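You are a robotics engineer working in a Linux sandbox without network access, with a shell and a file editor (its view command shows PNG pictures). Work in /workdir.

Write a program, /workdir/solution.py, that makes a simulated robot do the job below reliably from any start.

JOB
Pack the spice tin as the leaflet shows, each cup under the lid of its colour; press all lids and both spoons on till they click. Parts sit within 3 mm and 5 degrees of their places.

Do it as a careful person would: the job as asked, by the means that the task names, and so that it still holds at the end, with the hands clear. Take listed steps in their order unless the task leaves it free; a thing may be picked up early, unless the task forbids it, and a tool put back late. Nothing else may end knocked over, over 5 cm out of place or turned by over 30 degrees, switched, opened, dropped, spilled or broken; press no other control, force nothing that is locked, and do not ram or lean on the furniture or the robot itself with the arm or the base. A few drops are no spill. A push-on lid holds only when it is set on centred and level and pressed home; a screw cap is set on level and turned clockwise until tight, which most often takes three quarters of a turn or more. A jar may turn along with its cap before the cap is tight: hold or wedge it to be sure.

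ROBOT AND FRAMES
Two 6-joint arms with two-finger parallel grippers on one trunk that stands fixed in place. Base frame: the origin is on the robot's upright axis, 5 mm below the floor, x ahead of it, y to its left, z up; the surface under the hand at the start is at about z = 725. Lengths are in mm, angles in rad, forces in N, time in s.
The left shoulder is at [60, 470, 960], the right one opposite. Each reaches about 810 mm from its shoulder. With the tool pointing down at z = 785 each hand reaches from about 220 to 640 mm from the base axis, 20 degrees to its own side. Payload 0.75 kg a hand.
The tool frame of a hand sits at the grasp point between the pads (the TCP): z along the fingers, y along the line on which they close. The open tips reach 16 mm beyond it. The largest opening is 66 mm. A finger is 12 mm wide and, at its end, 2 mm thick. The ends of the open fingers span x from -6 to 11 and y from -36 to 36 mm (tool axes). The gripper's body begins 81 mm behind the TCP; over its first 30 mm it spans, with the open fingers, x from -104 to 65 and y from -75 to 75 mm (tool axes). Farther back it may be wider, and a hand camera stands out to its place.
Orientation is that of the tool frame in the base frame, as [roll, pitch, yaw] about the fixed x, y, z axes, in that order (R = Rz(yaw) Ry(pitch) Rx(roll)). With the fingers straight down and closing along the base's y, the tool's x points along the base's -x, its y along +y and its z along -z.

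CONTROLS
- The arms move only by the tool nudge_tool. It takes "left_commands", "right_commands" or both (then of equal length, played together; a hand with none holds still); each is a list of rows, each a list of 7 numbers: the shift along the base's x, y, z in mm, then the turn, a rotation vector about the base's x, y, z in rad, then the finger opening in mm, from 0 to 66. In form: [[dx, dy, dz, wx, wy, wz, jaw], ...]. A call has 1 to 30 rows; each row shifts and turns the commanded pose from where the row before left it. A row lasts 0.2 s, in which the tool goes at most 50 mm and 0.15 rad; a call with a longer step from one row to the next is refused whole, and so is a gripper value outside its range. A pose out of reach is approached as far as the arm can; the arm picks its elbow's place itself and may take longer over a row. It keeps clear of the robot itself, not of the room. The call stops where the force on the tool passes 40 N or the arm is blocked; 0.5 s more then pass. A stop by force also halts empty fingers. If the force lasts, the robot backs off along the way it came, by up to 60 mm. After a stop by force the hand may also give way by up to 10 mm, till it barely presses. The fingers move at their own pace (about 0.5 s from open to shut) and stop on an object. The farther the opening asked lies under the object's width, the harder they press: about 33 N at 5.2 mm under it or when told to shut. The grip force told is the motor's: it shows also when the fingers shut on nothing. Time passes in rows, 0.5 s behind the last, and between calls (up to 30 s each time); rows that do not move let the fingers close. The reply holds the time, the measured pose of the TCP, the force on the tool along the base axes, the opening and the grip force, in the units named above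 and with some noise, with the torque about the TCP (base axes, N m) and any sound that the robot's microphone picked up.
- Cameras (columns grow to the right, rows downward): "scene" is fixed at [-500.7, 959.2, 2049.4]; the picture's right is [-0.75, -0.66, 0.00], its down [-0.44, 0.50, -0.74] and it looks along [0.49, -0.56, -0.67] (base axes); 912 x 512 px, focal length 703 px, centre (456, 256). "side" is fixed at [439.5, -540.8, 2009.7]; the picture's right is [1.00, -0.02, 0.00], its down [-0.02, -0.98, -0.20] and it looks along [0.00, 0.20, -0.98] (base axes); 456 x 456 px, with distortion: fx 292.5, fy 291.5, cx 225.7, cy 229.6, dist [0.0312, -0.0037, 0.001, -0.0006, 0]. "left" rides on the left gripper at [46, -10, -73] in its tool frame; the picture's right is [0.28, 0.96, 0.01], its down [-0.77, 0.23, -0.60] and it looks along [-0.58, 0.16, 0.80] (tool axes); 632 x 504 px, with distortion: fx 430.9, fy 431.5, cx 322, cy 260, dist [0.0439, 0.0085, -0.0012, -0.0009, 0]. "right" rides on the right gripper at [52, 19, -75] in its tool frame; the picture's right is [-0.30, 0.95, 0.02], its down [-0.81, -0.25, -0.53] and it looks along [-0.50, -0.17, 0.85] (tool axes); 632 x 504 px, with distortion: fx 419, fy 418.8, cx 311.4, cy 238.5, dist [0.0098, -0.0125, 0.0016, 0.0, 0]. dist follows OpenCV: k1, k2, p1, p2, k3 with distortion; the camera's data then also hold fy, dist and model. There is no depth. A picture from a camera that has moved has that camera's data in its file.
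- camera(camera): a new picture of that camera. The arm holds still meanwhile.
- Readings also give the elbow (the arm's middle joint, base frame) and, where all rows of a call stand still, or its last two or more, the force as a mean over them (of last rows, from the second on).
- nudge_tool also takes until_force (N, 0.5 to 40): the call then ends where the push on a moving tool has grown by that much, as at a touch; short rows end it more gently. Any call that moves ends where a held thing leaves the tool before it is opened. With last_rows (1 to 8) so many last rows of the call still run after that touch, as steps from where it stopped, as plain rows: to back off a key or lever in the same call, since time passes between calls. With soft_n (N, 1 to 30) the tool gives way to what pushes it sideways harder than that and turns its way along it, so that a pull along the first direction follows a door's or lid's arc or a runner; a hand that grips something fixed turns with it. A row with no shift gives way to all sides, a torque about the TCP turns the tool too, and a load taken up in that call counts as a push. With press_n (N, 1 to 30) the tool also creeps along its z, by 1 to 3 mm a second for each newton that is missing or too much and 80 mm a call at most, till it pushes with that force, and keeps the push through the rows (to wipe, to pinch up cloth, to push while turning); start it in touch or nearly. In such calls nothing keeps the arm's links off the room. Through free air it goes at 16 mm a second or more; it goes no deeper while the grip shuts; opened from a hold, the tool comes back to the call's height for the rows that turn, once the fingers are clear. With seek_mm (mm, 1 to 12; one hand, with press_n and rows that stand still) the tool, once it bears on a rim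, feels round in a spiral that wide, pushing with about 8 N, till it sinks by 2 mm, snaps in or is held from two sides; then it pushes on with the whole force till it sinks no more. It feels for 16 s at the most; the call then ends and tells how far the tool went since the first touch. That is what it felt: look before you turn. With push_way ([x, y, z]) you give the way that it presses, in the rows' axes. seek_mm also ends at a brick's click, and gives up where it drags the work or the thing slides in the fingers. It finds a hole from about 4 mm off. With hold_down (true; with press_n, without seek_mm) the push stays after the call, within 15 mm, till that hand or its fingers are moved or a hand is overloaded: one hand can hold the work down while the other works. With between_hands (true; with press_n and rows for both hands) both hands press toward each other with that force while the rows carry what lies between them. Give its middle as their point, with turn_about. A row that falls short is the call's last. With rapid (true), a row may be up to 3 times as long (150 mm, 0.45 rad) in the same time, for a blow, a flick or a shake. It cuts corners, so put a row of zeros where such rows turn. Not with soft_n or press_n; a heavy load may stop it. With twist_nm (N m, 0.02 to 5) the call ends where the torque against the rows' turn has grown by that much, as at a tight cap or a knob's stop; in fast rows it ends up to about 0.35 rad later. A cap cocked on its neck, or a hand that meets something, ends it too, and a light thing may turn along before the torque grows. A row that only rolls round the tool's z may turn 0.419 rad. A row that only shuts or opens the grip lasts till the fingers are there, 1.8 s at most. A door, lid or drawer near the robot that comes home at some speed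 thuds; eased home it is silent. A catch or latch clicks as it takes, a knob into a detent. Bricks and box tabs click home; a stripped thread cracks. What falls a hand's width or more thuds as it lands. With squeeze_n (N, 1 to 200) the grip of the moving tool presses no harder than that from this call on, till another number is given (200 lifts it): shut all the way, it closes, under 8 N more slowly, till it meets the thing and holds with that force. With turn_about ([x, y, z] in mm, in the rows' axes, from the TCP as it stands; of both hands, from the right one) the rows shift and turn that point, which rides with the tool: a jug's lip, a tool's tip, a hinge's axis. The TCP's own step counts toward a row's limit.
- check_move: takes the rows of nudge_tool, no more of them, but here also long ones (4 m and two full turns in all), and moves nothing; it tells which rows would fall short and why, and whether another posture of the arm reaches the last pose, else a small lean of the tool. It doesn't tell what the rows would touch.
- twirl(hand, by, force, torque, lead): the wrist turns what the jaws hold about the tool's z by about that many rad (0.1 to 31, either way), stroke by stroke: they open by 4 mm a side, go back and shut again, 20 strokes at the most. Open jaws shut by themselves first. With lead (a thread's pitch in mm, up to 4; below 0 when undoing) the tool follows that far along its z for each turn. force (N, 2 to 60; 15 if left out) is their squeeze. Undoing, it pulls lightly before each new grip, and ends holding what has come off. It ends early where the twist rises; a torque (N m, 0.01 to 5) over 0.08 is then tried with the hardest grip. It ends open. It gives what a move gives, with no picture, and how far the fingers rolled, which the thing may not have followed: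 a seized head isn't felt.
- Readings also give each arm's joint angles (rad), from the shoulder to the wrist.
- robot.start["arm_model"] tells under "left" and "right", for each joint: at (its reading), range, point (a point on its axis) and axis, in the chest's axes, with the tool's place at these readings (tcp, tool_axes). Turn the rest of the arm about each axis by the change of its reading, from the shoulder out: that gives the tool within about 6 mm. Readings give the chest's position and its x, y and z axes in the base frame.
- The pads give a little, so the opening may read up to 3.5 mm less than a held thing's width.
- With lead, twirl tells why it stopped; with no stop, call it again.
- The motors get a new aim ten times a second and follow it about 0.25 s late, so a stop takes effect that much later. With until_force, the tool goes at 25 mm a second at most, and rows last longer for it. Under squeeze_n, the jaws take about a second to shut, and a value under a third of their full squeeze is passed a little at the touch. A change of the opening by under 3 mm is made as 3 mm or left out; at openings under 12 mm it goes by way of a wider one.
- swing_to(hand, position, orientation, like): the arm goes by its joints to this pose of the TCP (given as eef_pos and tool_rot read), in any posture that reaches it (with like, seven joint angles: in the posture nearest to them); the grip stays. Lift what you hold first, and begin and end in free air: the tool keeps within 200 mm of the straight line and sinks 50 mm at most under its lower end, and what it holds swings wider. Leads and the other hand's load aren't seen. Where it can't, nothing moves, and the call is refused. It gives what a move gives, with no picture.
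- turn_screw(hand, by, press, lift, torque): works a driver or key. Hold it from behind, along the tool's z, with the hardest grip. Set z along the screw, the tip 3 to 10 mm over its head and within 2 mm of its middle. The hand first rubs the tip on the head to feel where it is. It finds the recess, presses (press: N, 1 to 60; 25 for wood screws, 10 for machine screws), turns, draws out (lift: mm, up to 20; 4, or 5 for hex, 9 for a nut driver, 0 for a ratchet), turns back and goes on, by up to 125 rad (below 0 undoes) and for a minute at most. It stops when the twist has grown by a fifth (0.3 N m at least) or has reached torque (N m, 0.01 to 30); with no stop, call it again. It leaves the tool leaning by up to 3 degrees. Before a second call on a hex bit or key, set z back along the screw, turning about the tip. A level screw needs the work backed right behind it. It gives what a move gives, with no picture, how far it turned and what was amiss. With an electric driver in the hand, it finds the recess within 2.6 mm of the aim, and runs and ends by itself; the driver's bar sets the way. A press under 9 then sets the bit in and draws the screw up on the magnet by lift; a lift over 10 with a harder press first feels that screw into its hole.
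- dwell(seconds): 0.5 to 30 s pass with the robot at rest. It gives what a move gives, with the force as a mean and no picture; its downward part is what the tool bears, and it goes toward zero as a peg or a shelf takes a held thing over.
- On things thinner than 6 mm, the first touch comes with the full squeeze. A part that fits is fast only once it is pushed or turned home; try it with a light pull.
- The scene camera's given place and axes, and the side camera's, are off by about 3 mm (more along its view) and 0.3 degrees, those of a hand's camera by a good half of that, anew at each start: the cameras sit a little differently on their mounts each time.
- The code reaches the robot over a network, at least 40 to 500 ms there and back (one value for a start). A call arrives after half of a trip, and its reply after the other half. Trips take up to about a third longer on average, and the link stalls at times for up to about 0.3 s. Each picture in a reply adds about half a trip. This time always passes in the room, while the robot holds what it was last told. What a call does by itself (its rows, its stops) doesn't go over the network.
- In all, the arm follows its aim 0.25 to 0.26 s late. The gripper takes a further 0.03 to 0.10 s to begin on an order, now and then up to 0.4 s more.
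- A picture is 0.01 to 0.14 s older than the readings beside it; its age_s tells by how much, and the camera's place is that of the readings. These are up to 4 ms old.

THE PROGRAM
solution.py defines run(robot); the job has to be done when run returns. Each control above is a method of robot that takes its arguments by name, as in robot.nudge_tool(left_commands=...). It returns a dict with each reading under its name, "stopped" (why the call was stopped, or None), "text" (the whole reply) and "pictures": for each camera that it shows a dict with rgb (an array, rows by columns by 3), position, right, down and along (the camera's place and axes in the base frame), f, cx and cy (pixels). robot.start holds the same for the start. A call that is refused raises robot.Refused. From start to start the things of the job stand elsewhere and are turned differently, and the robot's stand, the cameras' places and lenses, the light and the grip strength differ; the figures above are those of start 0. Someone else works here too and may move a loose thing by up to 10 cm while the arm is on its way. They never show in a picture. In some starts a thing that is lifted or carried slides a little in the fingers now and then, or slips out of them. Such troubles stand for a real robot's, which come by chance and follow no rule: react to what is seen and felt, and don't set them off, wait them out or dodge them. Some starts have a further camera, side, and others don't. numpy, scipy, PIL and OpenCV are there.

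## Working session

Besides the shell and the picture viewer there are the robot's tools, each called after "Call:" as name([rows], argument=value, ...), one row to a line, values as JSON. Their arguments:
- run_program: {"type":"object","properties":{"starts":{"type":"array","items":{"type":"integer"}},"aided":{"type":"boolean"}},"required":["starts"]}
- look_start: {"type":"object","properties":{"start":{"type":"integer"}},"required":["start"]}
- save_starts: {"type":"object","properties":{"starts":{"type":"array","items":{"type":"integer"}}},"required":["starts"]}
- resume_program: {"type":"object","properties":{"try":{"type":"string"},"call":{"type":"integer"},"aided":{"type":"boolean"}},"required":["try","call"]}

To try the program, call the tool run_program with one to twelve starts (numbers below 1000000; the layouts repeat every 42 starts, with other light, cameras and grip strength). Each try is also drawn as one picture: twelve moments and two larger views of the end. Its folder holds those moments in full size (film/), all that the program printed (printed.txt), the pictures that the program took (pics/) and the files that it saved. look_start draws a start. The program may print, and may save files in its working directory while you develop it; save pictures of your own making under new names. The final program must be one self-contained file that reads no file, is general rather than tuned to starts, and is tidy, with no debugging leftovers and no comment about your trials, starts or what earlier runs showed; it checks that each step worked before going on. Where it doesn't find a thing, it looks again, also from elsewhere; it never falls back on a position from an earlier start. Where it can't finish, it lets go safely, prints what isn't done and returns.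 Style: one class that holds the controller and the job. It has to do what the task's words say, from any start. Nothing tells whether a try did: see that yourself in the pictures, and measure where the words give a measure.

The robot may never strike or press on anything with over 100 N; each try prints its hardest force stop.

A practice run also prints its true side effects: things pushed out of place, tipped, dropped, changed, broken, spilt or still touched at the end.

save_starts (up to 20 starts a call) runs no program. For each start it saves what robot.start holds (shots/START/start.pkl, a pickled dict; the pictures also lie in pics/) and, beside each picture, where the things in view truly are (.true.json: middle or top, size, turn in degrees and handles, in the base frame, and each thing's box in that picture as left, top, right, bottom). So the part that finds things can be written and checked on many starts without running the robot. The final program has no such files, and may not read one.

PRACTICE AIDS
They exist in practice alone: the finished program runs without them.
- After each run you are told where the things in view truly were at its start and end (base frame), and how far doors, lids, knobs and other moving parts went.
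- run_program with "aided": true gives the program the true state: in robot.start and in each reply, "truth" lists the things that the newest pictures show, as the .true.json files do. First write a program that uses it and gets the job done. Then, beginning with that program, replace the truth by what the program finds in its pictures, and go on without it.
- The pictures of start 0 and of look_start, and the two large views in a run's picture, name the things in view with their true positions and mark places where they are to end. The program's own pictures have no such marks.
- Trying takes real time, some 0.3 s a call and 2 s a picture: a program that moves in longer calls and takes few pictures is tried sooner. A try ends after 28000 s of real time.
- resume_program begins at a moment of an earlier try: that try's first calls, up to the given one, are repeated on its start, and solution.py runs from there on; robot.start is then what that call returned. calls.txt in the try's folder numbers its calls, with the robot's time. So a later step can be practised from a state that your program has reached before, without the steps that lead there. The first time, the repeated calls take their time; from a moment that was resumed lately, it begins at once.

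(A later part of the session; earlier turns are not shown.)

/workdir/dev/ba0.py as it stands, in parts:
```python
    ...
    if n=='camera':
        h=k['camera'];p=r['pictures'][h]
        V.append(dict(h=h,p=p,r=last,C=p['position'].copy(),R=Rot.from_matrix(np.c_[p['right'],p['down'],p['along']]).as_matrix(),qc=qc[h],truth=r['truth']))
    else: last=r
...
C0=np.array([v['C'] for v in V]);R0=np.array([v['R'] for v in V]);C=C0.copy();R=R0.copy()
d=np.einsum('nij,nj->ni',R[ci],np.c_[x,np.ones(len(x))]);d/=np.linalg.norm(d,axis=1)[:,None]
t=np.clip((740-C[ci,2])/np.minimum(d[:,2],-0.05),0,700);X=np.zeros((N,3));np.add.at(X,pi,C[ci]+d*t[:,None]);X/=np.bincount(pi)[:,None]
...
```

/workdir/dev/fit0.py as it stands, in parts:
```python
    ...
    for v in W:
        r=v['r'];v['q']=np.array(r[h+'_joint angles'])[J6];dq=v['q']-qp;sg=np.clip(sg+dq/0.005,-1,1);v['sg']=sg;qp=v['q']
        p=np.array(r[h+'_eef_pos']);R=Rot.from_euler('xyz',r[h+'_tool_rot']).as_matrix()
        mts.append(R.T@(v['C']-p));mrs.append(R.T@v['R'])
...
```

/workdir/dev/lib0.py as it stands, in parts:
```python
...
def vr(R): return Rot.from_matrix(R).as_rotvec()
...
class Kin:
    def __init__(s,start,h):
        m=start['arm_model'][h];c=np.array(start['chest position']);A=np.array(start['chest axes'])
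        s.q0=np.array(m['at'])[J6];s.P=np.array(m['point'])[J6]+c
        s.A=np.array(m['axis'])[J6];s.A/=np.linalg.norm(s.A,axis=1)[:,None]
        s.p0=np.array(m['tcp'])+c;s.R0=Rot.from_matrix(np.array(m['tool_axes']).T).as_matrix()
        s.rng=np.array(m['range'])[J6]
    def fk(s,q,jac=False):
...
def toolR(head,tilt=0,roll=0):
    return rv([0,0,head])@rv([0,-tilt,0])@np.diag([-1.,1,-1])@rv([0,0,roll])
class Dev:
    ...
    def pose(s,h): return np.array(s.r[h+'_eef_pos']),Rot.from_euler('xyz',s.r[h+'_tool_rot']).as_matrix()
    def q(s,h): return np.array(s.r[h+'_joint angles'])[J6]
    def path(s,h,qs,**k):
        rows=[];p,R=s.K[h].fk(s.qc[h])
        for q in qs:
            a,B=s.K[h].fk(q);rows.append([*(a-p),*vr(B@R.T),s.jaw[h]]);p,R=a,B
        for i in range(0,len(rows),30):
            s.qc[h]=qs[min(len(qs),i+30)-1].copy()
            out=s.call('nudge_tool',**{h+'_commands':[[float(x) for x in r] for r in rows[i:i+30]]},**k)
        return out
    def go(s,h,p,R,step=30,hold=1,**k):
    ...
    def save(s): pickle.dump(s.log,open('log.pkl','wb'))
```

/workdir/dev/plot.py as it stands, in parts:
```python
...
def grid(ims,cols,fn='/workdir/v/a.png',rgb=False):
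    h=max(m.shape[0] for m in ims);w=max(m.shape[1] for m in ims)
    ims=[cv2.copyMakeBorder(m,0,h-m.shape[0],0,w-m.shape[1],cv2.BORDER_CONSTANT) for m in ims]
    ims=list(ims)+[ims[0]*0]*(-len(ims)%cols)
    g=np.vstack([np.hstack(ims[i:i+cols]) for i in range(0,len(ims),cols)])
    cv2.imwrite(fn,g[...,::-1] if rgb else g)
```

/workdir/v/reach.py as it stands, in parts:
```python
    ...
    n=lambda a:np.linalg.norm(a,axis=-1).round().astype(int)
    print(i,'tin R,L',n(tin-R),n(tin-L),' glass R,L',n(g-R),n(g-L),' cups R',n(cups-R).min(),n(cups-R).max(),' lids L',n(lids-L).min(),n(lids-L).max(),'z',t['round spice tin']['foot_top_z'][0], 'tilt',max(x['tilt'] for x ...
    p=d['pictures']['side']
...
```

View /workdir/v/a.png

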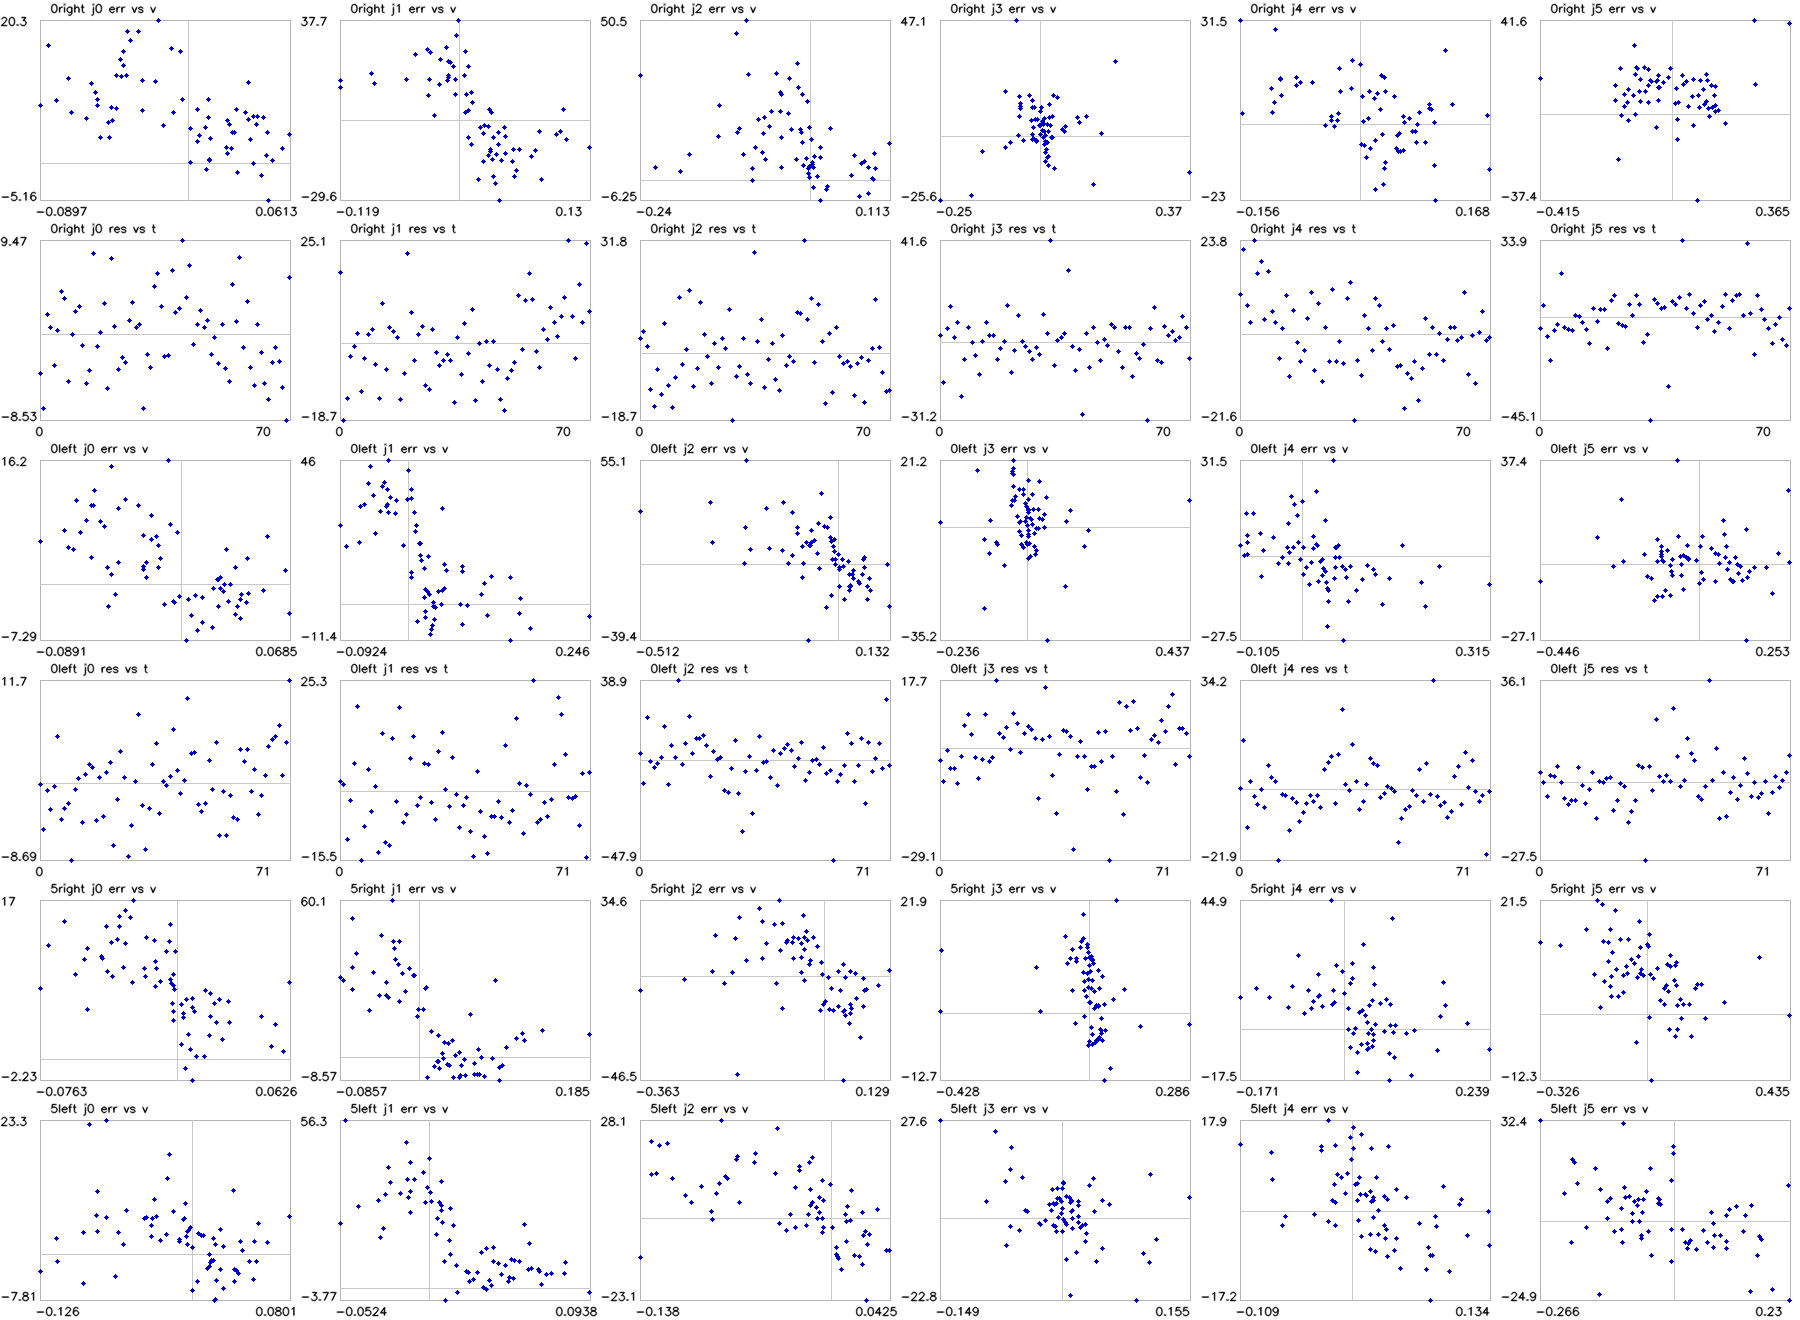

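```bash
cd /workdir && ls . dev v runs && cat dev/lib0.py > solution.py; cat >> solution.py <<'E'
def run(robot):
    d=Dev(robot);h='right'
    np.set_printoptions(precision=1,suppress=True,linewidth=200,floatmode='fixed')
    def rep(tag):
        p,R=d.pose(h);pc,Rc=d.K[h].fk(d.qc[h])
        print(tag,d.r['clock'],'dq',1e3*(d.q(h)-d.qc[h]),'dp',p-pc,'dr',1e3*vr(R@Rc.T),'F',d.r[h+'_ft_force'])
    try:
        A=np.array([430,-130,850.]);R=toolR(0.74)
        for k in range(6):
            d.go(h,A+[0,0,50],R,step=15);rep('up  ')
            d.go(h,A,R,step=6);rep('down')
        for k in range(6):
            d.go(h,[400,-380,900],toolR(0.1,0.2));rep('away')
            d.go(h,A+[0,0,50],R);rep('back')
            d.go(h,A,R,step=6);rep('down')
        for k in range(4):
            d.path(h,[d.qc[h]]*5);rep('hold')
        d.go(h,A+[0,0,50],R,step=15);rep('up  ')
        for k in range(25):
            d.go(h,A+[0,0,48-2*k],R,step=6,hold=0);rep('step')
    finally: d.save()
E
```

```text
.:
dev
pics
runs
shots
solution.py
start0
v

dev:
ba0.py
fit0.py
lib0.py
plot.py

runs:
003_start4
004_start0
005_start0
006_start0
006_start12
006_start5

v:
a.png
b.png
ba_006_start0.pkl
ba_006_start12.pkl
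ba_006_start5.pkl
leaf.py
mont.py
reach.py
t.py
```

Call:
run_program(starts=[0])

```text
start 0: the program ran to its end; ended at 99 s after 60 calls; force stops 0; side effects: none; picture: runs/007_start0/film.png
truly, at the start (base frame, mm): round spice tin middle [425.0, -130.0, 754.0], turned 1.0 degrees; salt cup middle [438.0, -470.0, 747.0], turned -66.0 degrees; turmeric cup middle [562.0, -338.0, 747.0], turned -172.0 degrees; mustard cup middle [493.0, -369.0, 747.0], turned -179.0 degrees; chilli cup middle [495.0, -303.0, 747.0], turned 42.0 degrees; cardamom cup middle [529.0, -441.0, 747.0], turned 22.0 degrees; masala cup middle [423.0, -315.0, 747.0], turned -122.0 degrees; cumin cup middle [397.0, -383.0, 747.0], turned 148.0 degrees; white cup lid middle [498.0, 296.0, 739.0], turned 113.0 degrees; yellow cup lid middle [579.0, 277.0, 739.0], turned -145.0 degrees; black cup lid middle [527.0, 230.0, 739.0], turned -134.0 degrees; red cup lid middle [433.0, 237.0, 739.0], turned 148.0 degrees; green cup lid middle [554.0, 338.0, 739.0], turned -153.0 degrees; orange cup lid middle [441.0, 376.0, 739.0], turned -38.0 degrees; brown cup lid middle [437.0, 307.0, 739.0], turned 89.0 degrees; glass tin lid middle [479.0, 94.0, 747.0], turned -168.0 degrees
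truly, at the end (base frame, mm): round spice tin middle [425.0, -130.0, 754.0], turned 1.0 degrees; salt cup middle [438.0, -470.0, 747.0], turned -66.0 degrees; turmeric cup middle [562.0, -338.0, 747.0], turned -172.0 degrees; mustard cup middle [493.0, -369.0, 747.0], turned -179.0 degrees; chilli cup middle [495.0, -303.0, 747.0], turned 42.0 degrees; cardamom cup middle [529.0, -441.0, 747.0], turned 22.0 degrees; masala cup middle [423.0, -315.0, 747.0], turned -122.0 degrees; cumin cup middle [397.0, -383.0, 747.0], turned 148.0 degrees; white cup lid middle [498.0, 296.0, 739.0], turned 113.0 degrees; yellow cup lid middle [579.0, 277.0, 739.0], turned -145.0 degrees; black cup lid middle [527.0, 230.0, 739.0], turned -134.0 degrees; red cup lid middle [433.0, 237.0, 739.0], turned 148.0 degrees; green cup lid middle [554.0, 338.0, 739.0], turned -153.0 degrees; orange cup lid middle [441.0, 376.0, 739.0], turned -38.0 degrees; brown cup lid middle [437.0, 307.0, 739.0], turned 89.0 degrees; glass tin lid middle [479.0, 94.0, 747.0], turned -168.0 degrees
 25.7  9.3 17.0  0.8 -9.6] dp [ -3.2  -3.3 -15.1] dr [-12.0  36.4  -3.7] F [11.4, 9.6, -2.0]
step 82.5 dq [-6.3 23.6  7.9 17.0 -0.8 -9.6] dp [ -2.7  -2.8 -13.8] dr [-10.0  34.2  -3.7] F [13.2, 13.1, -0.3]
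step 83.3 dq [-6.3 21.5  4.7 17.0  3.5 -9.6] dp [ -2.4  -2.5 -11.8] dr [-7.3 31.2 -3.6] F [11.0, 9.0, -0.1]
step 84.0 dq [-6.3 17.4  5.4 17.0  2.9 -9.6] dp [ -2.2  -2.2 -10.9] dr [-6.6 30.5 -3.6] F [13.1, 11.8, 0.2]
step 84.8 dq [-6.3 15.2 10.3 17.0  0.2 -9.6] dp [ -2.7  -2.9 -10.9] dr [-4.6 28.2 -3.6] F [12.6, 12.2, 0.4]
step 85.6 dq [-6.3 13.0  7.2 17.0  1.6 -9.6] dp [-2.4 -2.6 -9.2] dr [-3.9 27.5 -3.6] F [6.5, 5.8, 0.0]
step 86.3 dq [-6.3 10.8  6.1 17.0  1.9 -9.6] dp [-1.9 -2.1 -7.6] dr [-1.3 24.5 -3.6] F [8.0, 7.6, 1.5]
step 87.1 dq [-6.3  8.5  3.1 17.0  3.1 -9.6] dp [-1.6 -1.8 -5.6] dr [ 0.8 22.3 -3.5] F [7.2, 7.0, 2.1]
step 87.8 dq [-6.3  6.2  5.1 17.0  1.4 -9.6] dp [-1.6 -1.9 -5.2] dr [ 2.1 20.8 -3.5] F [8.6, 7.6, 3.0]
step 88.6 dq [-6.3  3.8  6.2 17.0  3.6 -9.6] dp [-1.7 -2.1 -4.2] dr [ 3.5 19.4 -3.5] F [8.1, 7.1, 2.5]
step 89.3 dq [-6.3  1.5 10.4 17.0 -0.1 -9.6] dp [-2.1 -2.7 -3.9] dr [ 3.5 19.4 -3.5] F [5.2, 3.9, 2.0]
step 90.1 dq [-6.3 -0.9  8.6 17.0  0.0 -9.6] dp [-1.7 -2.1 -2.5] dr [ 5.5 17.2 -3.5] F [6.6, 5.2, 3.5]
step 90.8 dq [-6.3 -3.4 11.9 17.0  0.2 -9.6] dp [-2.1 -2.5 -1.8] dr [ 5.5 17.2 -3.5] F [6.9, 6.6, 4.2]
step 91.6 dq [-6.3 -5.9 16.2 17.0 -1.6 -9.6] dp [-2.6 -2.6 -1.7] dr [ 6.8 15.7 -3.5] F [6.8, 5.0, 3.0]
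step 92.4 dq [-6.3 -8.4 13.5 17.0 -0.5 -9.6] dp [-2.1 -2.1  0.3] dr [ 9.5 12.7 -3.4] F [4.5, 3.8, 4.2]
step 93.1 dq [ -6.3 -10.9  11.0  17.0   2.6  -9.6] dp [-1.7 -2.1  2.3] dr [ 9.5 12.7 -3.4] F [-0.9, -1.3, 3.0]
step 93.9 dq [ -6.3 -11.5   8.4  17.0   1.7  -9.6] dp [-0.9 -1.3  3.5] dr [12.9  9.0 -3.4] F [1.3, 1.1, 5.4]
step 94.6 dq [-6.3 -9.0  5.9 17.0 -0.2 -9.6] dp [-0.5 -0.8  2.2] dr [13.6  8.3 -3.4] F [0.9, 0.9, 5.0]
step 95.4 dq [-6.3 -6.7  3.5 17.0  0.9 -9.6] dp [ 0.0 -0.5  2.1] dr [13.6  8.3 -3.4] F [1.9, 2.2, 5.5]
step 96.1 dq [-6.3 -9.3  6.1 17.0 -1.1 -9.6] dp [-0.4 -1.0  2.2] dr [12.9  9.0 -3.4] F [2.1, 1.8, 6.2]
step 96.9 dq [-6.3 -7.0  5.8 17.0  0.9 -9.6] dp [-0.1 -0.8  2.2] dr [12.9  9.0 -3.4] F [2.5, 1.9, 5.4]
step 97.7 dq [-6.3 -7.7  3.5 17.0  3.9 -9.6] dp [-0.2 -0.8  3.1] dr [12.9  9.0 -3.4] F [2.6, 1.1, 5.2]
step 98.4 dq [-6.3 -6.5  1.3 17.0  3.9 -9.6] dp [ 0.2 -0.4  3.1] dr [13.6  8.3 -3.4] F [3.5, 2.3, 5.0]
step 99.2 dq [-6.3 -9.3  4.1 17.0  1.9 -9.6] dp [-0.4 -0.7  3.5] dr [13.6  8.3 -3.4] F [2.6, 1.8, 5.5]
```

```bash
cd /workdir && cat $(ls -d runs/* | tail -1)/printed.txt
```

```text
up   3.2 dq [ -1.3 -14.3  13.1  17.0   5.9  -4.6] dp [-4.6 -0.3  3.6] dr [10.3 14.8 -1.4] F [-3.5, -2.8, 2.7]
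down 5.8 dq [ -5.3 -15.3   9.1  17.0   4.9  -9.6] dp [-2.2 -0.4  4.6] dr [11.5 10.5 -1.4] F [3.0, 2.5, 6.1]
up   7.3 dq [-5.3 27.7 16.1 17.0 -3.1 -9.6] dp [ -5.4  -3.1 -18.5] dr [-15.3  42.9  -0.8] F [-0.8, -0.6, -8.7]
down 9.9 dq [ -5.3 -13.3   4.1  17.0   8.9 -11.6] dp [-1.4 -0.6  5.3] dr [11.5 10.5 -1.4] F [2.5, 2.7, 5.2]
up   11.4 dq [ -5.3  27.7  15.1  17.0  -1.1 -11.6] dp [ -4.8  -3.5 -18.4] dr [-15.3  42.9  -0.8] F [-0.8, -0.3, -7.9]
down 14.0 dq [ -5.3 -13.3   7.1  17.0   4.9 -11.6] dp [-1.8 -1.1  4.2] dr [11.5 10.5 -1.4] F [0.6, 1.5, 5.8]
up   15.6 dq [ -5.3  32.7  11.1  17.0  -1.1 -11.6] dp [ -4.0  -3.0 -19.5] dr [-15.3  42.9  -0.8] F [1.1, 0.2, -8.5]
down 18.1 dq [ -5.3 -13.3   7.1  17.0   8.9 -11.6] dp [-2.0 -1.0  4.7] dr [10.2 12.0 -1.4] F [0.4, -0.3, 4.8]
up   19.7 dq [ -5.3  29.7  16.1  17.0  -4.1 -11.6] dp [ -4.7  -3.3 -20.0] dr [-15.3  42.9   0.2] F [0.1, -0.9, -7.6]
down 22.3 dq [ -5.3 -11.3   6.1  17.0   4.9 -11.6] dp [-1.5 -0.7  4.2] dr [12.3 11.2 -1.4] F [2.5, 2.7, 6.5]
up   23.8 dq [ -5.3  25.7  22.1  17.0  -6.1 -11.6] dp [ -5.4  -4.0 -18.5] dr [-14.0  41.4  -0.8] F [-0.6, -0.8, -7.6]
down 26.4 dq [ -5.3  -8.3   4.1  17.0   2.9 -11.6] dp [-1.0 -0.1  2.8] dr [12.9  9.0 -1.4] F [1.3, 3.3, 4.7]
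away 28.9 dq [-15.1  10.5  -4.7  25.3   9.3 -38.4] dp [-0.3 -1.9 -2.9] dr [ 8.5 19.0  8.6] F [11.4, 4.5, -1.7]
back 31.5 dq [-13.3 -11.3   8.1  16.0   8.9 -12.6] dp [ 0.4 -4.9  3.6] dr [ 8.2 14.2 -3.4] F [-12.5, -13.5, -2.3]
down 34.1 dq [-10.3 -13.3  13.1  16.0  -0.1 -14.6] dp [-0.8 -3.2  3.0] dr [11.5 10.5 -1.4] F [2.6, 2.3, 5.8]
away 36.6 dq [  3.9   5.5   6.3  19.3   6.3 -15.4] dp [-4.2  3.2 -3.8] dr [ 8.5 19.0  8.6] F [12.0, 4.0, -2.0]
back 39.2 dq [ -6.3 -12.3  18.1  14.0  -6.1  -7.6] dp [-1.8 -2.1  1.4] dr [11.4  7.7 -3.4] F [-13.8, -12.9, -2.3]
down 41.7 dq [ -6.3 -16.3  13.1  16.0  -2.1 -11.6] dp [-1.2 -1.4  4.3] dr [15.5  4.7 -0.4] F [2.3, 2.1, 5.9]
away 44.3 dq [  1.9  10.5   7.3  25.3   2.3 -17.4] dp [-4.5  2.9 -5.8] dr [11.1 23.2  4.1] F [12.7, 4.5, -1.3]
back 46.9 dq [-10.3 -12.3  22.1  16.0  -8.1  -5.6] dp [-1.0 -4.0  0.2] dr [11.6 10.5 -8.4] F [-14.1, -12.8, -2.8]
down 49.4 dq [-8.3 -9.3  6.1 17.0 -0.1 -7.6] dp [ 0.4 -1.8  3.3] dr [14.2  7.5 -8.4] F [3.4, 1.8, 5.2]
away 52.0 dq [-12.1  12.5 -11.7  30.3  20.3 -36.4] dp [-0.7  0.2 -2.1] dr [11.8 25.3  7.3] F [12.2, 5.6, -1.3]
back 54.6 dq [ -8.3 -12.3  27.1  16.0 -15.1  -4.6] dp [-1.6 -3.3 -1.8] dr [11.4  7.6 -8.4] F [-13.5, -12.5, -2.5]
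down 57.1 dq [ -8.3 -16.3  18.1  16.0  -7.1  -5.6] dp [-1.1 -2.4  2.9] dr [13.4  5.4 -8.4] F [2.2, 2.0, 5.4]
away 59.7 dq [ -5.1  10.5  -4.7  28.3  15.3 -29.4] dp [-2.3  1.8 -3.2] dr [10.8 25.2  7.1] F [12.1, 4.6, -1.5]
back 62.2 dq [-13.3 -12.3  29.1  16.0 -15.1 -11.6] dp [-0.6 -5.5 -2.2] dr [10.2 12.0 -7.4] F [-13.8, -12.3, -2.3]
down 64.8 dq [ -8.3 -13.3  13.1  17.0  -4.1 -11.6] dp [-1.0 -1.7  2.4] dr [13.6  8.3 -3.4] F [1.9, 2.4, 5.1]
away 67.4 dq [ -8.1   3.5   6.3  25.3  11.3 -27.4] dp [-4.2 -0.7 -3.6] dr [ 8.9 25.0  3.8] F [13.0, 4.5, -1.5]
back 70.0 dq [-10.3 -11.3  25.1  16.0 -15.1  -5.6] dp [-0.7 -3.9 -1.9] dr [ 11.6  10.5 -10.4] F [-13.0, -12.8, -1.3]
down 72.5 dq [ -8.3 -11.3  13.1  17.0  -2.1  -9.6] dp [-0.7 -2.4  2.4] dr [12.9  9.0 -6.4] F [-1.5, -2.4, 3.2]
hold 74.1 dq [ -8.3 -11.3  13.1  17.0  -2.1  -9.6] dp [-0.7 -2.4  2.3] dr [12.9  9.0 -6.4] F [-2.5, -2.4, 4.1]
hold 75.6 dq [ -8.3 -11.3  13.1  17.0  -2.1  -9.6] dp [-0.7 -2.4  2.3] dr [12.9  9.0 -6.4] F [-1.8, -3.4, 4.1]
hold 77.2 dq [ -8.3 -11.3  13.1  17.0  -2.1  -9.6] dp [-0.7 -2.4  2.3] dr [12.9  9.0 -6.4] F [-2.4, -2.5, 3.4]
hold 78.7 dq [ -8.3 -11.3  13.1  17.0  -2.1  -9.6] dp [-0.7 -2.4  2.3] dr [12.9  9.0 -6.4] F [-1.9, -3.2, 4.4]
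up   80.3 dq [-6.3 29.7 16.1 17.0 -6.1 -9.6] dp [ -3.7  -3.7 -19.2] dr [-14.0  38.6  -3.7] F [0.6, -1.6, -8.2]
step 81.0 dq [-6.3 27.7 12.7 17.0 -0.7 -9.6] dp [ -3.7  -3.7 -17.1] dr [-14.0  38.6  -3.7] F [6.6, 5.8, -4.1]
step 81.8 dq [-6.3 25.7  9.3 17.0  0.8 -9.6] dp [ -3.2  -3.3 -15.1] dr [-12.0  36.4  -3.7] F [11.4, 9.6, -2.0]
step 82.5 dq [-6.3 23.6  7.9 17.0 -0.8 -9.6] dp [ -2.7  -2.8 -13.8] dr [-10.0  34.2  -3.7] F [13.2, 13.1, -0.3]
step 83.3 dq [-6.3 21.5  4.7 17.0  3.5 -9.6] dp [ -2.4  -2.5 -11.8] dr [-7.3 31.2 -3.6] F [11.0, 9.0, -0.1]
step 84.0 dq [-6.3 17.4  5.4 17.0  2.9 -9.6] dp [ -2.2  -2.2 -10.9] dr [-6.6 30.5 -3.6] F [13.1, 11.8, 0.2]
step 84.8 dq [-6.3 15.2 10.3 17.0  0.2 -9.6] dp [ -2.7  -2.9 -10.9] dr [-4.6 28.2 -3.6] F [12.6, 12.2, 0.4]
step 85.6 dq [-6.3 13.0  7.2 17.0  1.6 -9.6] dp [-2.4 -2.6 -9.2] dr [-3.9 27.5 -3.6] F [6.5, 5.8, 0.0]
step 86.3 dq [-6.3 10.8  6.1 17.0  1.9 -9.6] dp [-1.9 -2.1 -7.6] dr [-1.3 24.5 -3.6] F [8.0, 7.6, 1.5]
step 87.1 dq [-6.3  8.5  3.1 17.0  3.1 -9.6] dp [-1.6 -1.8 -5.6] dr [ 0.8 22.3 -3.5] F [7.2, 7.0, 2.1]
step 87.8 dq [-6.3  6.2  5.1 17.0  1.4 -9.6] dp [-1.6 -1.9 -5.2] dr [ 2.1 20.8 -3.5] F [8.6, 7.6, 3.0]
step 88.6 dq [-6.3  3.8  6.2 17.0  3.6 -9.6] dp [-1.7 -2.1 -4.2] dr [ 3.5 19.4 -3.5] F [8.1, 7.1, 2.5]
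step 89.3 dq [-6.3  1.5 10.4 17.0 -0.1 -9.6] dp [-2.1 -2.7 -3.9] dr [ 3.5 19.4 -3.5] F [5.2, 3.9, 2.0]
step 90.1 dq [-6.3 -0.9  8.6 17.0  0.0 -9.6] dp [-1.7 -2.1 -2.5] dr [ 5.5 17.2 -3.5] F [6.6, 5.2, 3.5]
step 90.8 dq [-6.3 -3.4 11.9 17.0  0.2 -9.6] dp [-2.1 -2.5 -1.8] dr [ 5.5 17.2 -3.5] F [6.9, 6.6, 4.2]
step 91.6 dq [-6.3 -5.9 16.2 17.0 -1.6 -9.6] dp [-2.6 -2.6 -1.7] dr [ 6.8 15.7 -3.5] F [6.8, 5.0, 3.0]
step 92.4 dq [-6.3 -8.4 13.5 17.0 -0.5 -9.6] dp [-2.1 -2.1  0.3] dr [ 9.5 12.7 -3.4] F [4.5, 3.8, 4.2]
step 93.1 dq [ -6.3 -10.9  11.0  17.0   2.6  -9.6] dp [-1.7 -2.1  2.3] dr [ 9.5 12.7 -3.4] F [-0.9, -1.3, 3.0]
step 93.9 dq [ -6.3 -11.5   8.4  17.0   1.7  -9.6] dp [-0.9 -1.3  3.5] dr [12.9  9.0 -3.4] F [1.3, 1.1, 5.4]
step 94.6 dq [-6.3 -9.0  5.9 17.0 -0.2 -9.6] dp [-0.5 -0.8  2.2] dr [13.6  8.3 -3.4] F [0.9, 0.9, 5.0]
step 95.4 dq [-6.3 -6.7  3.5 17.0  0.9 -9.6] dp [ 0.0 -0.5  2.1] dr [13.6  8.3 -3.4] F [1.9, 2.2, 5.5]
step 96.1 dq [-6.3 -9.3  6.1 17.0 -1.1 -9.6] dp [-0.4 -1.0  2.2] dr [12.9  9.0 -3.4] F [2.1, 1.8, 6.2]
step 96.9 dq [-6.3 -7.0  5.8 17.0  0.9 -9.6] dp [-0.1 -0.8  2.2] dr [12.9  9.0 -3.4] F [2.5, 1.9, 5.4]
step 97.7 dq [-6.3 -7.7  3.5 17.0  3.9 -9.6] dp [-0.2 -0.8  3.1] dr [12.9  9.0 -3.4] F [2.6, 1.1, 5.2]
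step 98.4 dq [-6.3 -6.5  1.3 17.0  3.9 -9.6] dp [ 0.2 -0.4  3.1] dr [13.6  8.3 -3.4] F [3.5, 2.3, 5.0]
step 99.2 dq [-6.3 -9.3  4.1 17.0  1.9 -9.6] dp [-0.4 -0.7  3.5] dr [13.6  8.3 -3.4] F [2.6, 1.8, 5.5]
```

```bash
cd /workdir && mkdir -p src && cat > src/a_head.py <<'E'
"""Packs the spice tin with two soft arms that are guided by their hand cameras."""
from types import SimpleNamespace as Record

import cv2
import numpy as np
from scipy import sparse
from scipy.optimize import linear_sum_assignment
from scipy.sparse.csgraph import connected_components
from scipy.spatial.transform import Rotation

HANDS = ("right", "left")
JOINTS = [0, 1, 3, 4, 5, 6]  # the readings list a seventh joint that cannot move
UP = np.array([0.0, 0.0, 1.0])
OPEN = 66.0
E
cat > src/b_geom.py <<'E'


# ---------------------------------------------------------------- geometry

def turn(vector):
    """Rotation matrix of a rotation vector."""
    return cv2.Rodrigues(np.asarray(vector, float))[0]


def turn_of(matrix):
    """Rotation vector of a rotation matrix."""
    return Rotation.from_matrix(matrix).as_rotvec()


def norm(a):
    return np.linalg.norm(a, axis=-1)


def wrap(angle):
    return (angle + np.pi) % (2 * np.pi) - np.pi


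def way(angle):
    """Level unit vectors for headings."""
    return np.stack([np.cos(angle), np.sin(angle), np.zeros(np.shape(angle))], -1)


def heading_of(vector):
    return np.arctan2(vector[..., 1], vector[..., 0])


def tool_axes(heading, lean):
    """Fingers down with their tips swung by lean toward heading; they close level, across it."""
    return turn(UP * heading) @ turn([0, -lean, 0]) @ np.diag([-1.0, 1.0, -1.0])


def forward(arm, q):
    """Tool place, tool axes and Jacobian at the joint angles q."""
    R, t = np.eye(3), np.zeros(3)
    axes, points = np.empty((6, 3)), np.empty((6, 3))
    for i, (axis, point, angle) in enumerate(zip(arm.axes, arm.points, q - arm.q0)):
        axes[i], points[i] = R @ axis, R @ point + t
        R = R @ turn(axis * angle)
        t = points[i] - R @ point
    p = R @ arm.p0 + t
    return p, R @ arm.R0, np.vstack([np.cross(axes, p - points).T, axes.T])


def inverse(arm, p, R, q):
    """Joint angles near q that give the tool pose, or None."""
    q, weight = q.copy(), np.array([1, 1, 1, 300, 300, 300.0])
    for _ in range(60):
        at, axes, J = forward(arm, q)
        miss = np.r_[p - at, turn_of(R @ axes.T)] * weight
        if norm(miss) < 0.01:
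            return q
        J = J * weight[:, None]
        step = np.linalg.solve(J.T @ J + 4 * np.eye(6), J.T @ miss)
        q = np.clip(q + step * min(1, 0.3 / np.abs(step).max()), *arm.limits)
    return None


def arm_of(start, hand):
    """The record of one arm: its model, its calibration and what it was last told."""
    model, chest = start["arm_model"][hand], np.array(start["chest position"])
    axes = np.array(model["axis"])[JOINTS]
    arm = Record(hand=hand, q0=np.array(model["at"])[JOINTS], axes=axes / norm(axes)[:, None],
                 points=np.array(model["point"])[JOINTS] + chest, p0=np.array(model["tcp"]) + chest,
                 R0=turn(turn_of(np.array(model["tool_axes"]).T)),
                 limits=np.array(model["range"])[JOINTS].T + [[0.1], [-0.1]])
    arm.shoulder, elbow, wrist = arm.points[[1, 2, 4]]
    upper, fore = elbow - arm.shoulder, wrist - elbow
    straight = arm.q0[2] - np.arccos(upper @ fore / norm(upper) / norm(fore))
    arm.limits[0, 2] = straight + 0.15
    arm.span, arm.tool_length = norm(upper) + norm(fore), norm(arm.p0 - wrist)
    place, lens = camera_pose(start["pictures"][hand])
    arm.eye, arm.eye_axes = arm.R0.T @ (place - arm.p0), arm.R0.T @ lens
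    arm.errors = np.zeros(12)  # joint zeros, then the camera's shift and turn on its bracket
    arm.q, arm.aim, arm.jaw, arm.width = arm.q0.copy(), arm.q0.copy(), OPEN, OPEN
    arm.bias, arm.sense = np.zeros(6), np.zeros(6)
    return arm


def joints_of(arm, reply):
    """The joint readings, sharpened by the finer reading of the tool's place."""
    q = np.array(reply[arm.hand + "_joint angles"])[JOINTS]
    p, R, J = forward(arm, q)
    read = Rotation.from_euler("xyz", reply[arm.hand + "_tool_rot"]).as_matrix()
    weight = np.repeat([1 / 0.1, 1 / 0.0006], 3)
    miss, J = np.r_[reply[arm.hand + "_eef_pos"] - p, turn_of(read @ R.T)] * weight, J * weight[:, None]
    return q + np.linalg.solve(J.T @ J + np.eye(6) / 0.0006 ** 2, J.T @ miss)


# ---------------------------------------------------------------- cameras

def camera_pose(picture):
    axes = np.c_[picture["right"], picture["down"], picture["along"]]
    return np.array(picture["position"], float), turn(turn_of(axes))


def view_of(picture, arm=None):
    """A picture with its lens and, for a hand camera, the joint angles at which it was taken."""
    f = picture["f"]
    view = Record(rgb=np.ascontiguousarray(picture["rgb"]), arm=arm, slop=np.zeros(6),
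                  K=np.array([[f, 0, picture["cx"]], [0, picture.get("fy", f), picture["cy"]], [0, 0, 1]]),
                  dist=np.array(picture.get("dist", np.zeros(5)), float))
    view.C, view.R = camera_pose(picture)
    view.clear = np.ones(view.rgb.shape[:2], np.uint8)
    if arm:
        view.q, view.width = arm.q.copy(), arm.width
        p, R, J = forward(arm, view.q)
        axes = view.R @ arm.eye_axes.T
        weight = np.repeat([1 / 0.1, 1 / 0.0004], 3)
        miss, J = np.r_[view.C - axes @ arm.eye - p, turn_of(axes @ R.T)] * weight, J * weight[:, None]
        view.q += np.linalg.solve(J.T @ J + np.eye(6) / 0.001 ** 2, J.T @ miss)
        pose_view(view)
        for side in (-1, 1):
            for corners in FINGER:
                hide(view, (corners + [0, view.width / 2, 0]) * [1, side, 1] @ view.axes.T + view.p, 5)
    return view


def pose_view(view):
    """Puts the tool and the camera of a hand's view where the calibration says that they were."""
    arm = view.arm
    p, axes, view.J = forward(arm, view.q + arm.errors[:6])
    view.p, view.axes = p + view.slop[:3], turn(view.slop[3:]) @ axes
    view.C = view.p + view.axes @ (arm.eye + arm.errors[6:9])
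    view.R = view.axes @ turn(arm.errors[9:]) @ arm.eye_axes


def project(view, points):
    """Pixels of points; those far outside the lens's field stay far outside the picture."""
    local = (points - view.C) @ view.R
    x, y = np.moveaxis(local[..., :2] / np.maximum(local[..., 2:], 1.0), -1, 0)
    k1, k2, p1, p2 = view.dist[:4]
    a, b = np.clip(x, -1.2, 1.2), np.clip(y, -1.2, 1.2)
    rr = a * a + b * b
    gain = 1 + k1 * rr + k2 * rr * rr
    u = x * gain + 2 * p1 * a * b + p2 * (rr + 2 * a * a)
    v = y * gain + 2 * p2 * a * b + p1 * (rr + 2 * b * b)
    return np.stack([u * view.K[0, 0] + view.K[0, 2], v * view.K[1, 1] + view.K[1, 2]], -1)


def hide(view, corners, margin):
    """Marks what a convex body covers in a view as not to be looked at."""
    hull = cv2.convexHull(project(view, corners).round().astype(np.int32))
    cv2.fillConvexPoly(view.clear, hull, 0)
    cv2.polylines(view.clear, [hull], True, 0, 2 * margin + 1)


def sample(view, points, image=None):
    """Colours at a grid of points, and which of them are in sight."""
    uv = np.clip(project(view, points), -50, 5000).astype(np.float32)
    image = view.rgb.astype(np.float32) if image is None else image
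    return (cv2.remap(image, uv, None, cv2.INTER_LINEAR, borderMode=cv2.BORDER_REPLICATE),
            cv2.remap(view.clear, uv, None, cv2.INTER_NEAREST) > 0)
E
cat > src/c_calib.py <<'E'


# ---------------------------------------------------------------- calibration

def find_features(view):
    sift = cv2.SIFT_create(1200, contrastThreshold=0.012, enable_precise_upscale=True)
    spots, looks = sift.detectAndCompute(cv2.cvtColor(view.rgb, cv2.COLOR_RGB2GRAY), view.clear)
    small = [i for i, spot in enumerate(spots) if spot.size < 10]
    view.spots, view.looks, view.matches = np.zeros((0, 2)), np.zeros((0, 128), np.float32), {}
    if small:
        pixels = np.array([[spots[i].pt] for i in small])
        view.spots = cv2.undistortPoints(pixels, view.K, view.dist)[:, 0]
        view.looks = np.sqrt(looks[small] / np.maximum(looks[small].sum(1, keepdims=True), 1))


def match_features(a, b):
    """Pairs of indices of the features that two views have in common."""
    nothing = np.zeros((0, 2), int)
    if min(len(a.spots), len(b.spots)) < 15:
        return nothing
    alike, each = a.looks @ b.looks.T, np.arange(len(a.spots))
    best = np.argpartition(-alike, 1, axis=1)[:, :2]
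    apart = np.sqrt(np.maximum(2 - 2 * alike[each[:, None], best], 0))
    pairs = np.c_[each, best[:, 0]][(apart[:, 0] < 0.78 * apart[:, 1]) & (alike.argmax(0)[best[:, 0]] == each)]
    if len(pairs) < 15:
        return nothing
    fits = cv2.findEssentialMat(a.spots[pairs[:, 0]], b.spots[pairs[:, 1]], np.eye(3), cv2.RANSAC, 0.99, 0.003)[1]
    return pairs[fits[:, 0] > 0] if fits is not None and fits.sum() >= 12 else nothing


def feature_tracks(views):
    """For each sighting of a shared feature: its view, its feature and its place in the view."""
    for view in views:
        if not hasattr(view, "spots"):
            find_features(view)
    first = np.cumsum([0] + [len(view.spots) for view in views])
    links = []
    for i, view in enumerate(views):
        for j in range(i):
            if j not in view.matches:
                view.matches[j] = match_features(view, views[j])
            links.append(view.matches[j] + [first[i], first[j]])
    links = np.vstack(links)
    graph = sparse.coo_matrix((np.ones(len(links)), links.T), shape=(first[-1], first[-1]))
    track = connected_components(graph, directed=False)[1]
    shared = np.bincount(track)[track] >= 2
    return (np.repeat(np.arange(len(views)), np.diff(first))[shared],
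            np.unique(track[shared], return_inverse=True)[1], np.vstack([v.spots for v in views])[shared])


def block_rows(blocks, columns, count):
    """A sparse matrix with one block in each row of blocks."""
    n, height, width = blocks.shape
    return sparse.bsr_matrix((blocks, columns, np.arange(n + 1)), shape=(n * height, count * width)).tocsr()


def calibrate(arms, views):
    """Fits the joints' zeros and the cameras' brackets to the views. Returns the points seen."""
    seen_in, track, spots = feature_tracks(views)
    count, size = track.max() + 1, 12 * len(arms)
    prior = np.r_[np.tile(np.repeat([0.008, 0.04, 1.7, 0.003], 3), len(arms)),
                  np.tile(np.repeat([0.15, 0.0005], 3), len(views))] ** -2.0
    trust = np.ones(len(track))
    for pixels in (60, 40, 25, 15, 10, 6, 4, 2.5, 1.5, 1, 0.8, 0.7, 0.6, 0.6, 0.6, 0.6):
        C, R = np.array([v.C for v in views])[seen_in], np.array([v.R for v in views])[seen_in]
        rays = np.einsum("nij,nj->ni", R, np.c_[spots, np.ones(len(spots))])
        rays /= norm(rays)[:, None]
        across = (np.eye(3) - rays[:, :, None] * rays[:, None]) * (trust[:, None, None] + 1e-6)
        normal, pull = np.tile(1e-12 * np.eye(3), (count, 1, 1)), np.zeros((count, 3, 1))
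        np.add.at(normal, track, across)
        np.add.at(pull, track, across @ C[:, :, None])
        points = np.linalg.solve(normal, pull)[:, :, 0]
        reach = points[track] - C
        local = np.einsum("ni,nij->nj", reach, R)
        depth = np.clip(local[:, 2], 50, 900)
        miss = 400 * (spots - local[:, :2] / depth[:, None])
        trust = (300 / depth) ** 2 / (1 + (norm(miss) / pixels) ** 2) ** 2
        weight = (depth == local[:, 2]) / (1 + (norm(miss) / pixels) ** 2) / max(0.3, pixels / 10)
        slope = np.zeros((len(track), 2, 3))
        slope[:, 0, 0] = slope[:, 1, 1] = 1
        slope[:, :, 2] = -local[:, :2] / depth[:, None]
        slope = (400 * weight / depth)[:, None, None] * slope @ R.transpose(0, 2, 1)
        by_view = block_rows(np.concatenate([-slope, np.cross(slope, reach[:, None])], 2), seen_in, len(views))
        by_point = block_rows(slope, track, count)
        firm = np.tile(1e-9 * np.eye(3), (count, 1, 1))
        np.add.at(firm, track, slope.transpose(0, 2, 1) @ slope)
        spread = np.linalg.inv(firm)
        tie = by_view.T @ by_point
        lean_on, rest = tie @ block_rows(spread, np.arange(count), count), (miss * weight[:, None]).ravel()
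        chain = np.zeros((6 * len(views), len(prior)))
        for i, view in enumerate(views):
            carry, at = np.eye(6), 12 * HANDS.index(view.arm.hand)
            carry[:3, 3:] = np.cross(np.eye(3), view.C - view.p).T
            chain[6 * i:6 * i + 6, at:at + 12] = np.c_[carry @ view.J, np.kron(np.eye(2), view.axes)]
            chain[6 * i:6 * i + 6, size + 6 * i:size + 6 * i + 6] = carry
        state = np.concatenate([arm.errors for arm in arms] + [view.slop for view in views])
        state += np.linalg.solve(chain.T @ (by_view.T @ by_view - lean_on @ tie.T).toarray() @ chain + np.diag(prior),
                                 chain.T @ (by_view.T @ rest - lean_on @ (by_point.T @ rest)) - prior * state)
        for arm, errors in zip(arms, state[:size].reshape(-1, 12)):
            arm.errors = errors
        for view, slop in zip(views, state[size:].reshape(-1, 6)):
            view.slop = slop
            pose_view(view)
    sure = (np.bincount(track, norm(miss) < 1) >= 3) & (np.trace(spread, axis1=1, axis2=2) < 4 ** 2)
    return points[sure]
E
cat > dev/off.py <<'E'
import sys,pickle,glob,time;sys.path.insert(0,'/workdir/dev')
import numpy as np
np.set_printoptions(precision=2,suppress=True,linewidth=200)
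from plot import *
FINGER=[np.array([[x,y,z] for z,xs,ys in ((17,(-7,8),(0,3)),(-55,(-32,30),(-3,36))) for x in xs for y in ys],float)]
for f in sorted(glob.glob('/workdir/src/*.py')): exec(compile(open(f).read(),f,'exec'))
def load(run):
    L=pickle.load(open(f'/workdir/runs/{run}/log.pkl','rb'));S=L[0][2]
    arms={h:arm_of(S,h) for h in HANDS};V=[]
    for i,e in enumerate(L[1:]):
        n,k,r=e[:3]
        if n=='camera':
            h=k['camera'];v=view_of(r['pictures'][h],arms.get(h));v.truth={t['name']:t for t in r.get('truth',[])};v.call=i+1;V.append(v)
        elif 'left_eef_pos' in r:
            for h,a in arms.items(): a.q=joints_of(a,r);a.width=r[h+'_gripper_width']
    return S,arms,V
E
cat > v/t.py <<'E'
exec(open('/workdir/dev/off.py').read())
for run in ('0','5','12'):
    S,arms,V=load('006_start'+run);A=list(arms.values())
    t=time.time();P=calibrate(A,V[::3]);print(run,time.time()-t,len(P))
    for a in A: print(a.errors*np.repeat([1e3,1e3,1,1e3],3))
    print('slop',np.std([v.slop for v in V[::3]],0)*[1,1,1,1e3,1e3,1e3])
    hz,e=np.histogram(P[:,2],np.arange(700,760,1.));print('table',V[0].truth['round spice tin']['foot_top_z'][0],e[np.argsort(-hz)[:5]],np.sort(-hz)[:5],'top',np.sort(P[:,2])[-5:])
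    for v in V: v.slop=np.zeros(6);pose_view(v)
    ref=np.array([v.p for v in V]);E=[a.errors.copy() for a in A]
    pickle.dump((E,P),open(f'v/cal{run}.pkl','wb'))
    for k in range(1,3):
        for a in A: a.errors=np.zeros(12)
        for v in V: v.slop=np.zeros(6);pose_view(v);v.matches={}
        t=time.time();P=calibrate(A,V[k::8])
        for v in V: v.slop=np.zeros(6);pose_view(v)
        d=np.array([v.p for v in V])-ref
        print('  sub',round(time.time()-t,1),len(P),d[:90].mean(0),d[:90].std(0),d[90:].mean(0),d[90:].std(0),[ (a.errors-e)[6:9] for a,e in zip(A,E)])
ims=[]
for v in (V[0],V[100]):
    m=v.rgb.copy();m[v.clear==0,1]+=60;ims.append(m)
grid(ims,2,rgb=True)
E
python3 v/t.py
```

```text
0 36.79618525505066 962
[ -4.65  -2.92  -1.19  24.84 -32.76 -22.94   3.11   0.28  -4.55   0.32  -0.29   0.02]
[ -9.77  -4.69   0.16  16.04 -15.64  38.88  -1.72   0.94  -1.91   2.45   0.27  -0.3 ]
slop [0.08 0.09 0.09 0.32 0.3  0.28]
table 725.0 [727. 726. 728. 729. 757.] [-140  -54  -50  -44  -25] top [1013.69 1015.85 1020.21 1025.75 1119.3 ]
  sub 6.0 192 [0.11 0.08 0.04] [0.05 0.03 0.03] [-0.17  0.24  0.05] [0.12 0.04 0.06] [array([-0.18,  0.07,  0.12]), array([-0.3 ,  0.43,  0.47])]
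  sub 4.7 186 [-0.31 -0.07 -0.07] [0.05 0.06 0.05] [ 0.46  0.21 -0.74] [0.08 0.09 0.13] [array([-0.18, -0.25,  0.06]), array([-0.19, -0.05, -0.56])]
5 62.03733444213867 1098
[ 11.81   4.68   0.81 -12.96  22.82  57.6   -1.46   1.03  -2.06   4.66  -0.28   0.11]
[ -0.09   5.13   2.1  -19.8   52.17   0.5   -0.69   1.1   -0.55   0.88  -0.11  -0.15]
slop [0.1  0.1  0.12 0.3  0.33 0.26]
table 711.0 [709. 708. 707. 710. 722.] [-156 -139  -51  -43  -26] top [982.07 982.17 984.17 991.33 997.07]
  sub 8.5 222 [-0.19  0.41  0.47] [0.13 0.05 0.07] [-0.77  0.29  0.39] [0.23 0.22 0.33] [array([-0.02, -0.14,  0.2 ]), array([0.04, 0.09, 0.45])]
  sub 6.7 139 [ 1.07 -1.09  1.08] [0.37 0.15 0.2 ] [ 0.73 -1.34  1.46] [0.66 0.48 0.2 ] [array([ 0.18, -0.1 , -0.01]), array([ 0.57, -0.86,  0.43])]
12 54.94257140159607 1161
[ 12.18   7.45  -4.88 -58.02   9.08  27.24   1.48   2.41  -1.75  -5.13  -4.61  -0.18]
[  1.4   -0.74   2.27  19.63 -28.45 -37.35  -2.18   0.37  -2.14   2.59   1.32   0.27]
slop [0.12 0.12 0.12 0.35 0.49 0.35]
table 723.0 [722. 721. 723. 720. 754.] [-104  -90  -48  -34  -27] top [1028.03 1028.82 1028.82 1028.93 1044.17]
  sub 8.2 298 [ 0.5  -0.85  0.88] [0.24 0.13 0.12] [0.42 0.38 0.94] [0.11 0.09 0.1 ] [array([-0.21,  0.08, -0.46]), array([ 0.66, -0.35,  0.27])]
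  sub 6.3 107 [ 3.29 -5.3   0.42] [1.32 0.68 0.07] [0.5  0.42 0.05] [0.12 0.11 0.06] [array([ 0.18,  0.26, -0.2 ]), array([ 0.75, -0.27, -0.71])]
```

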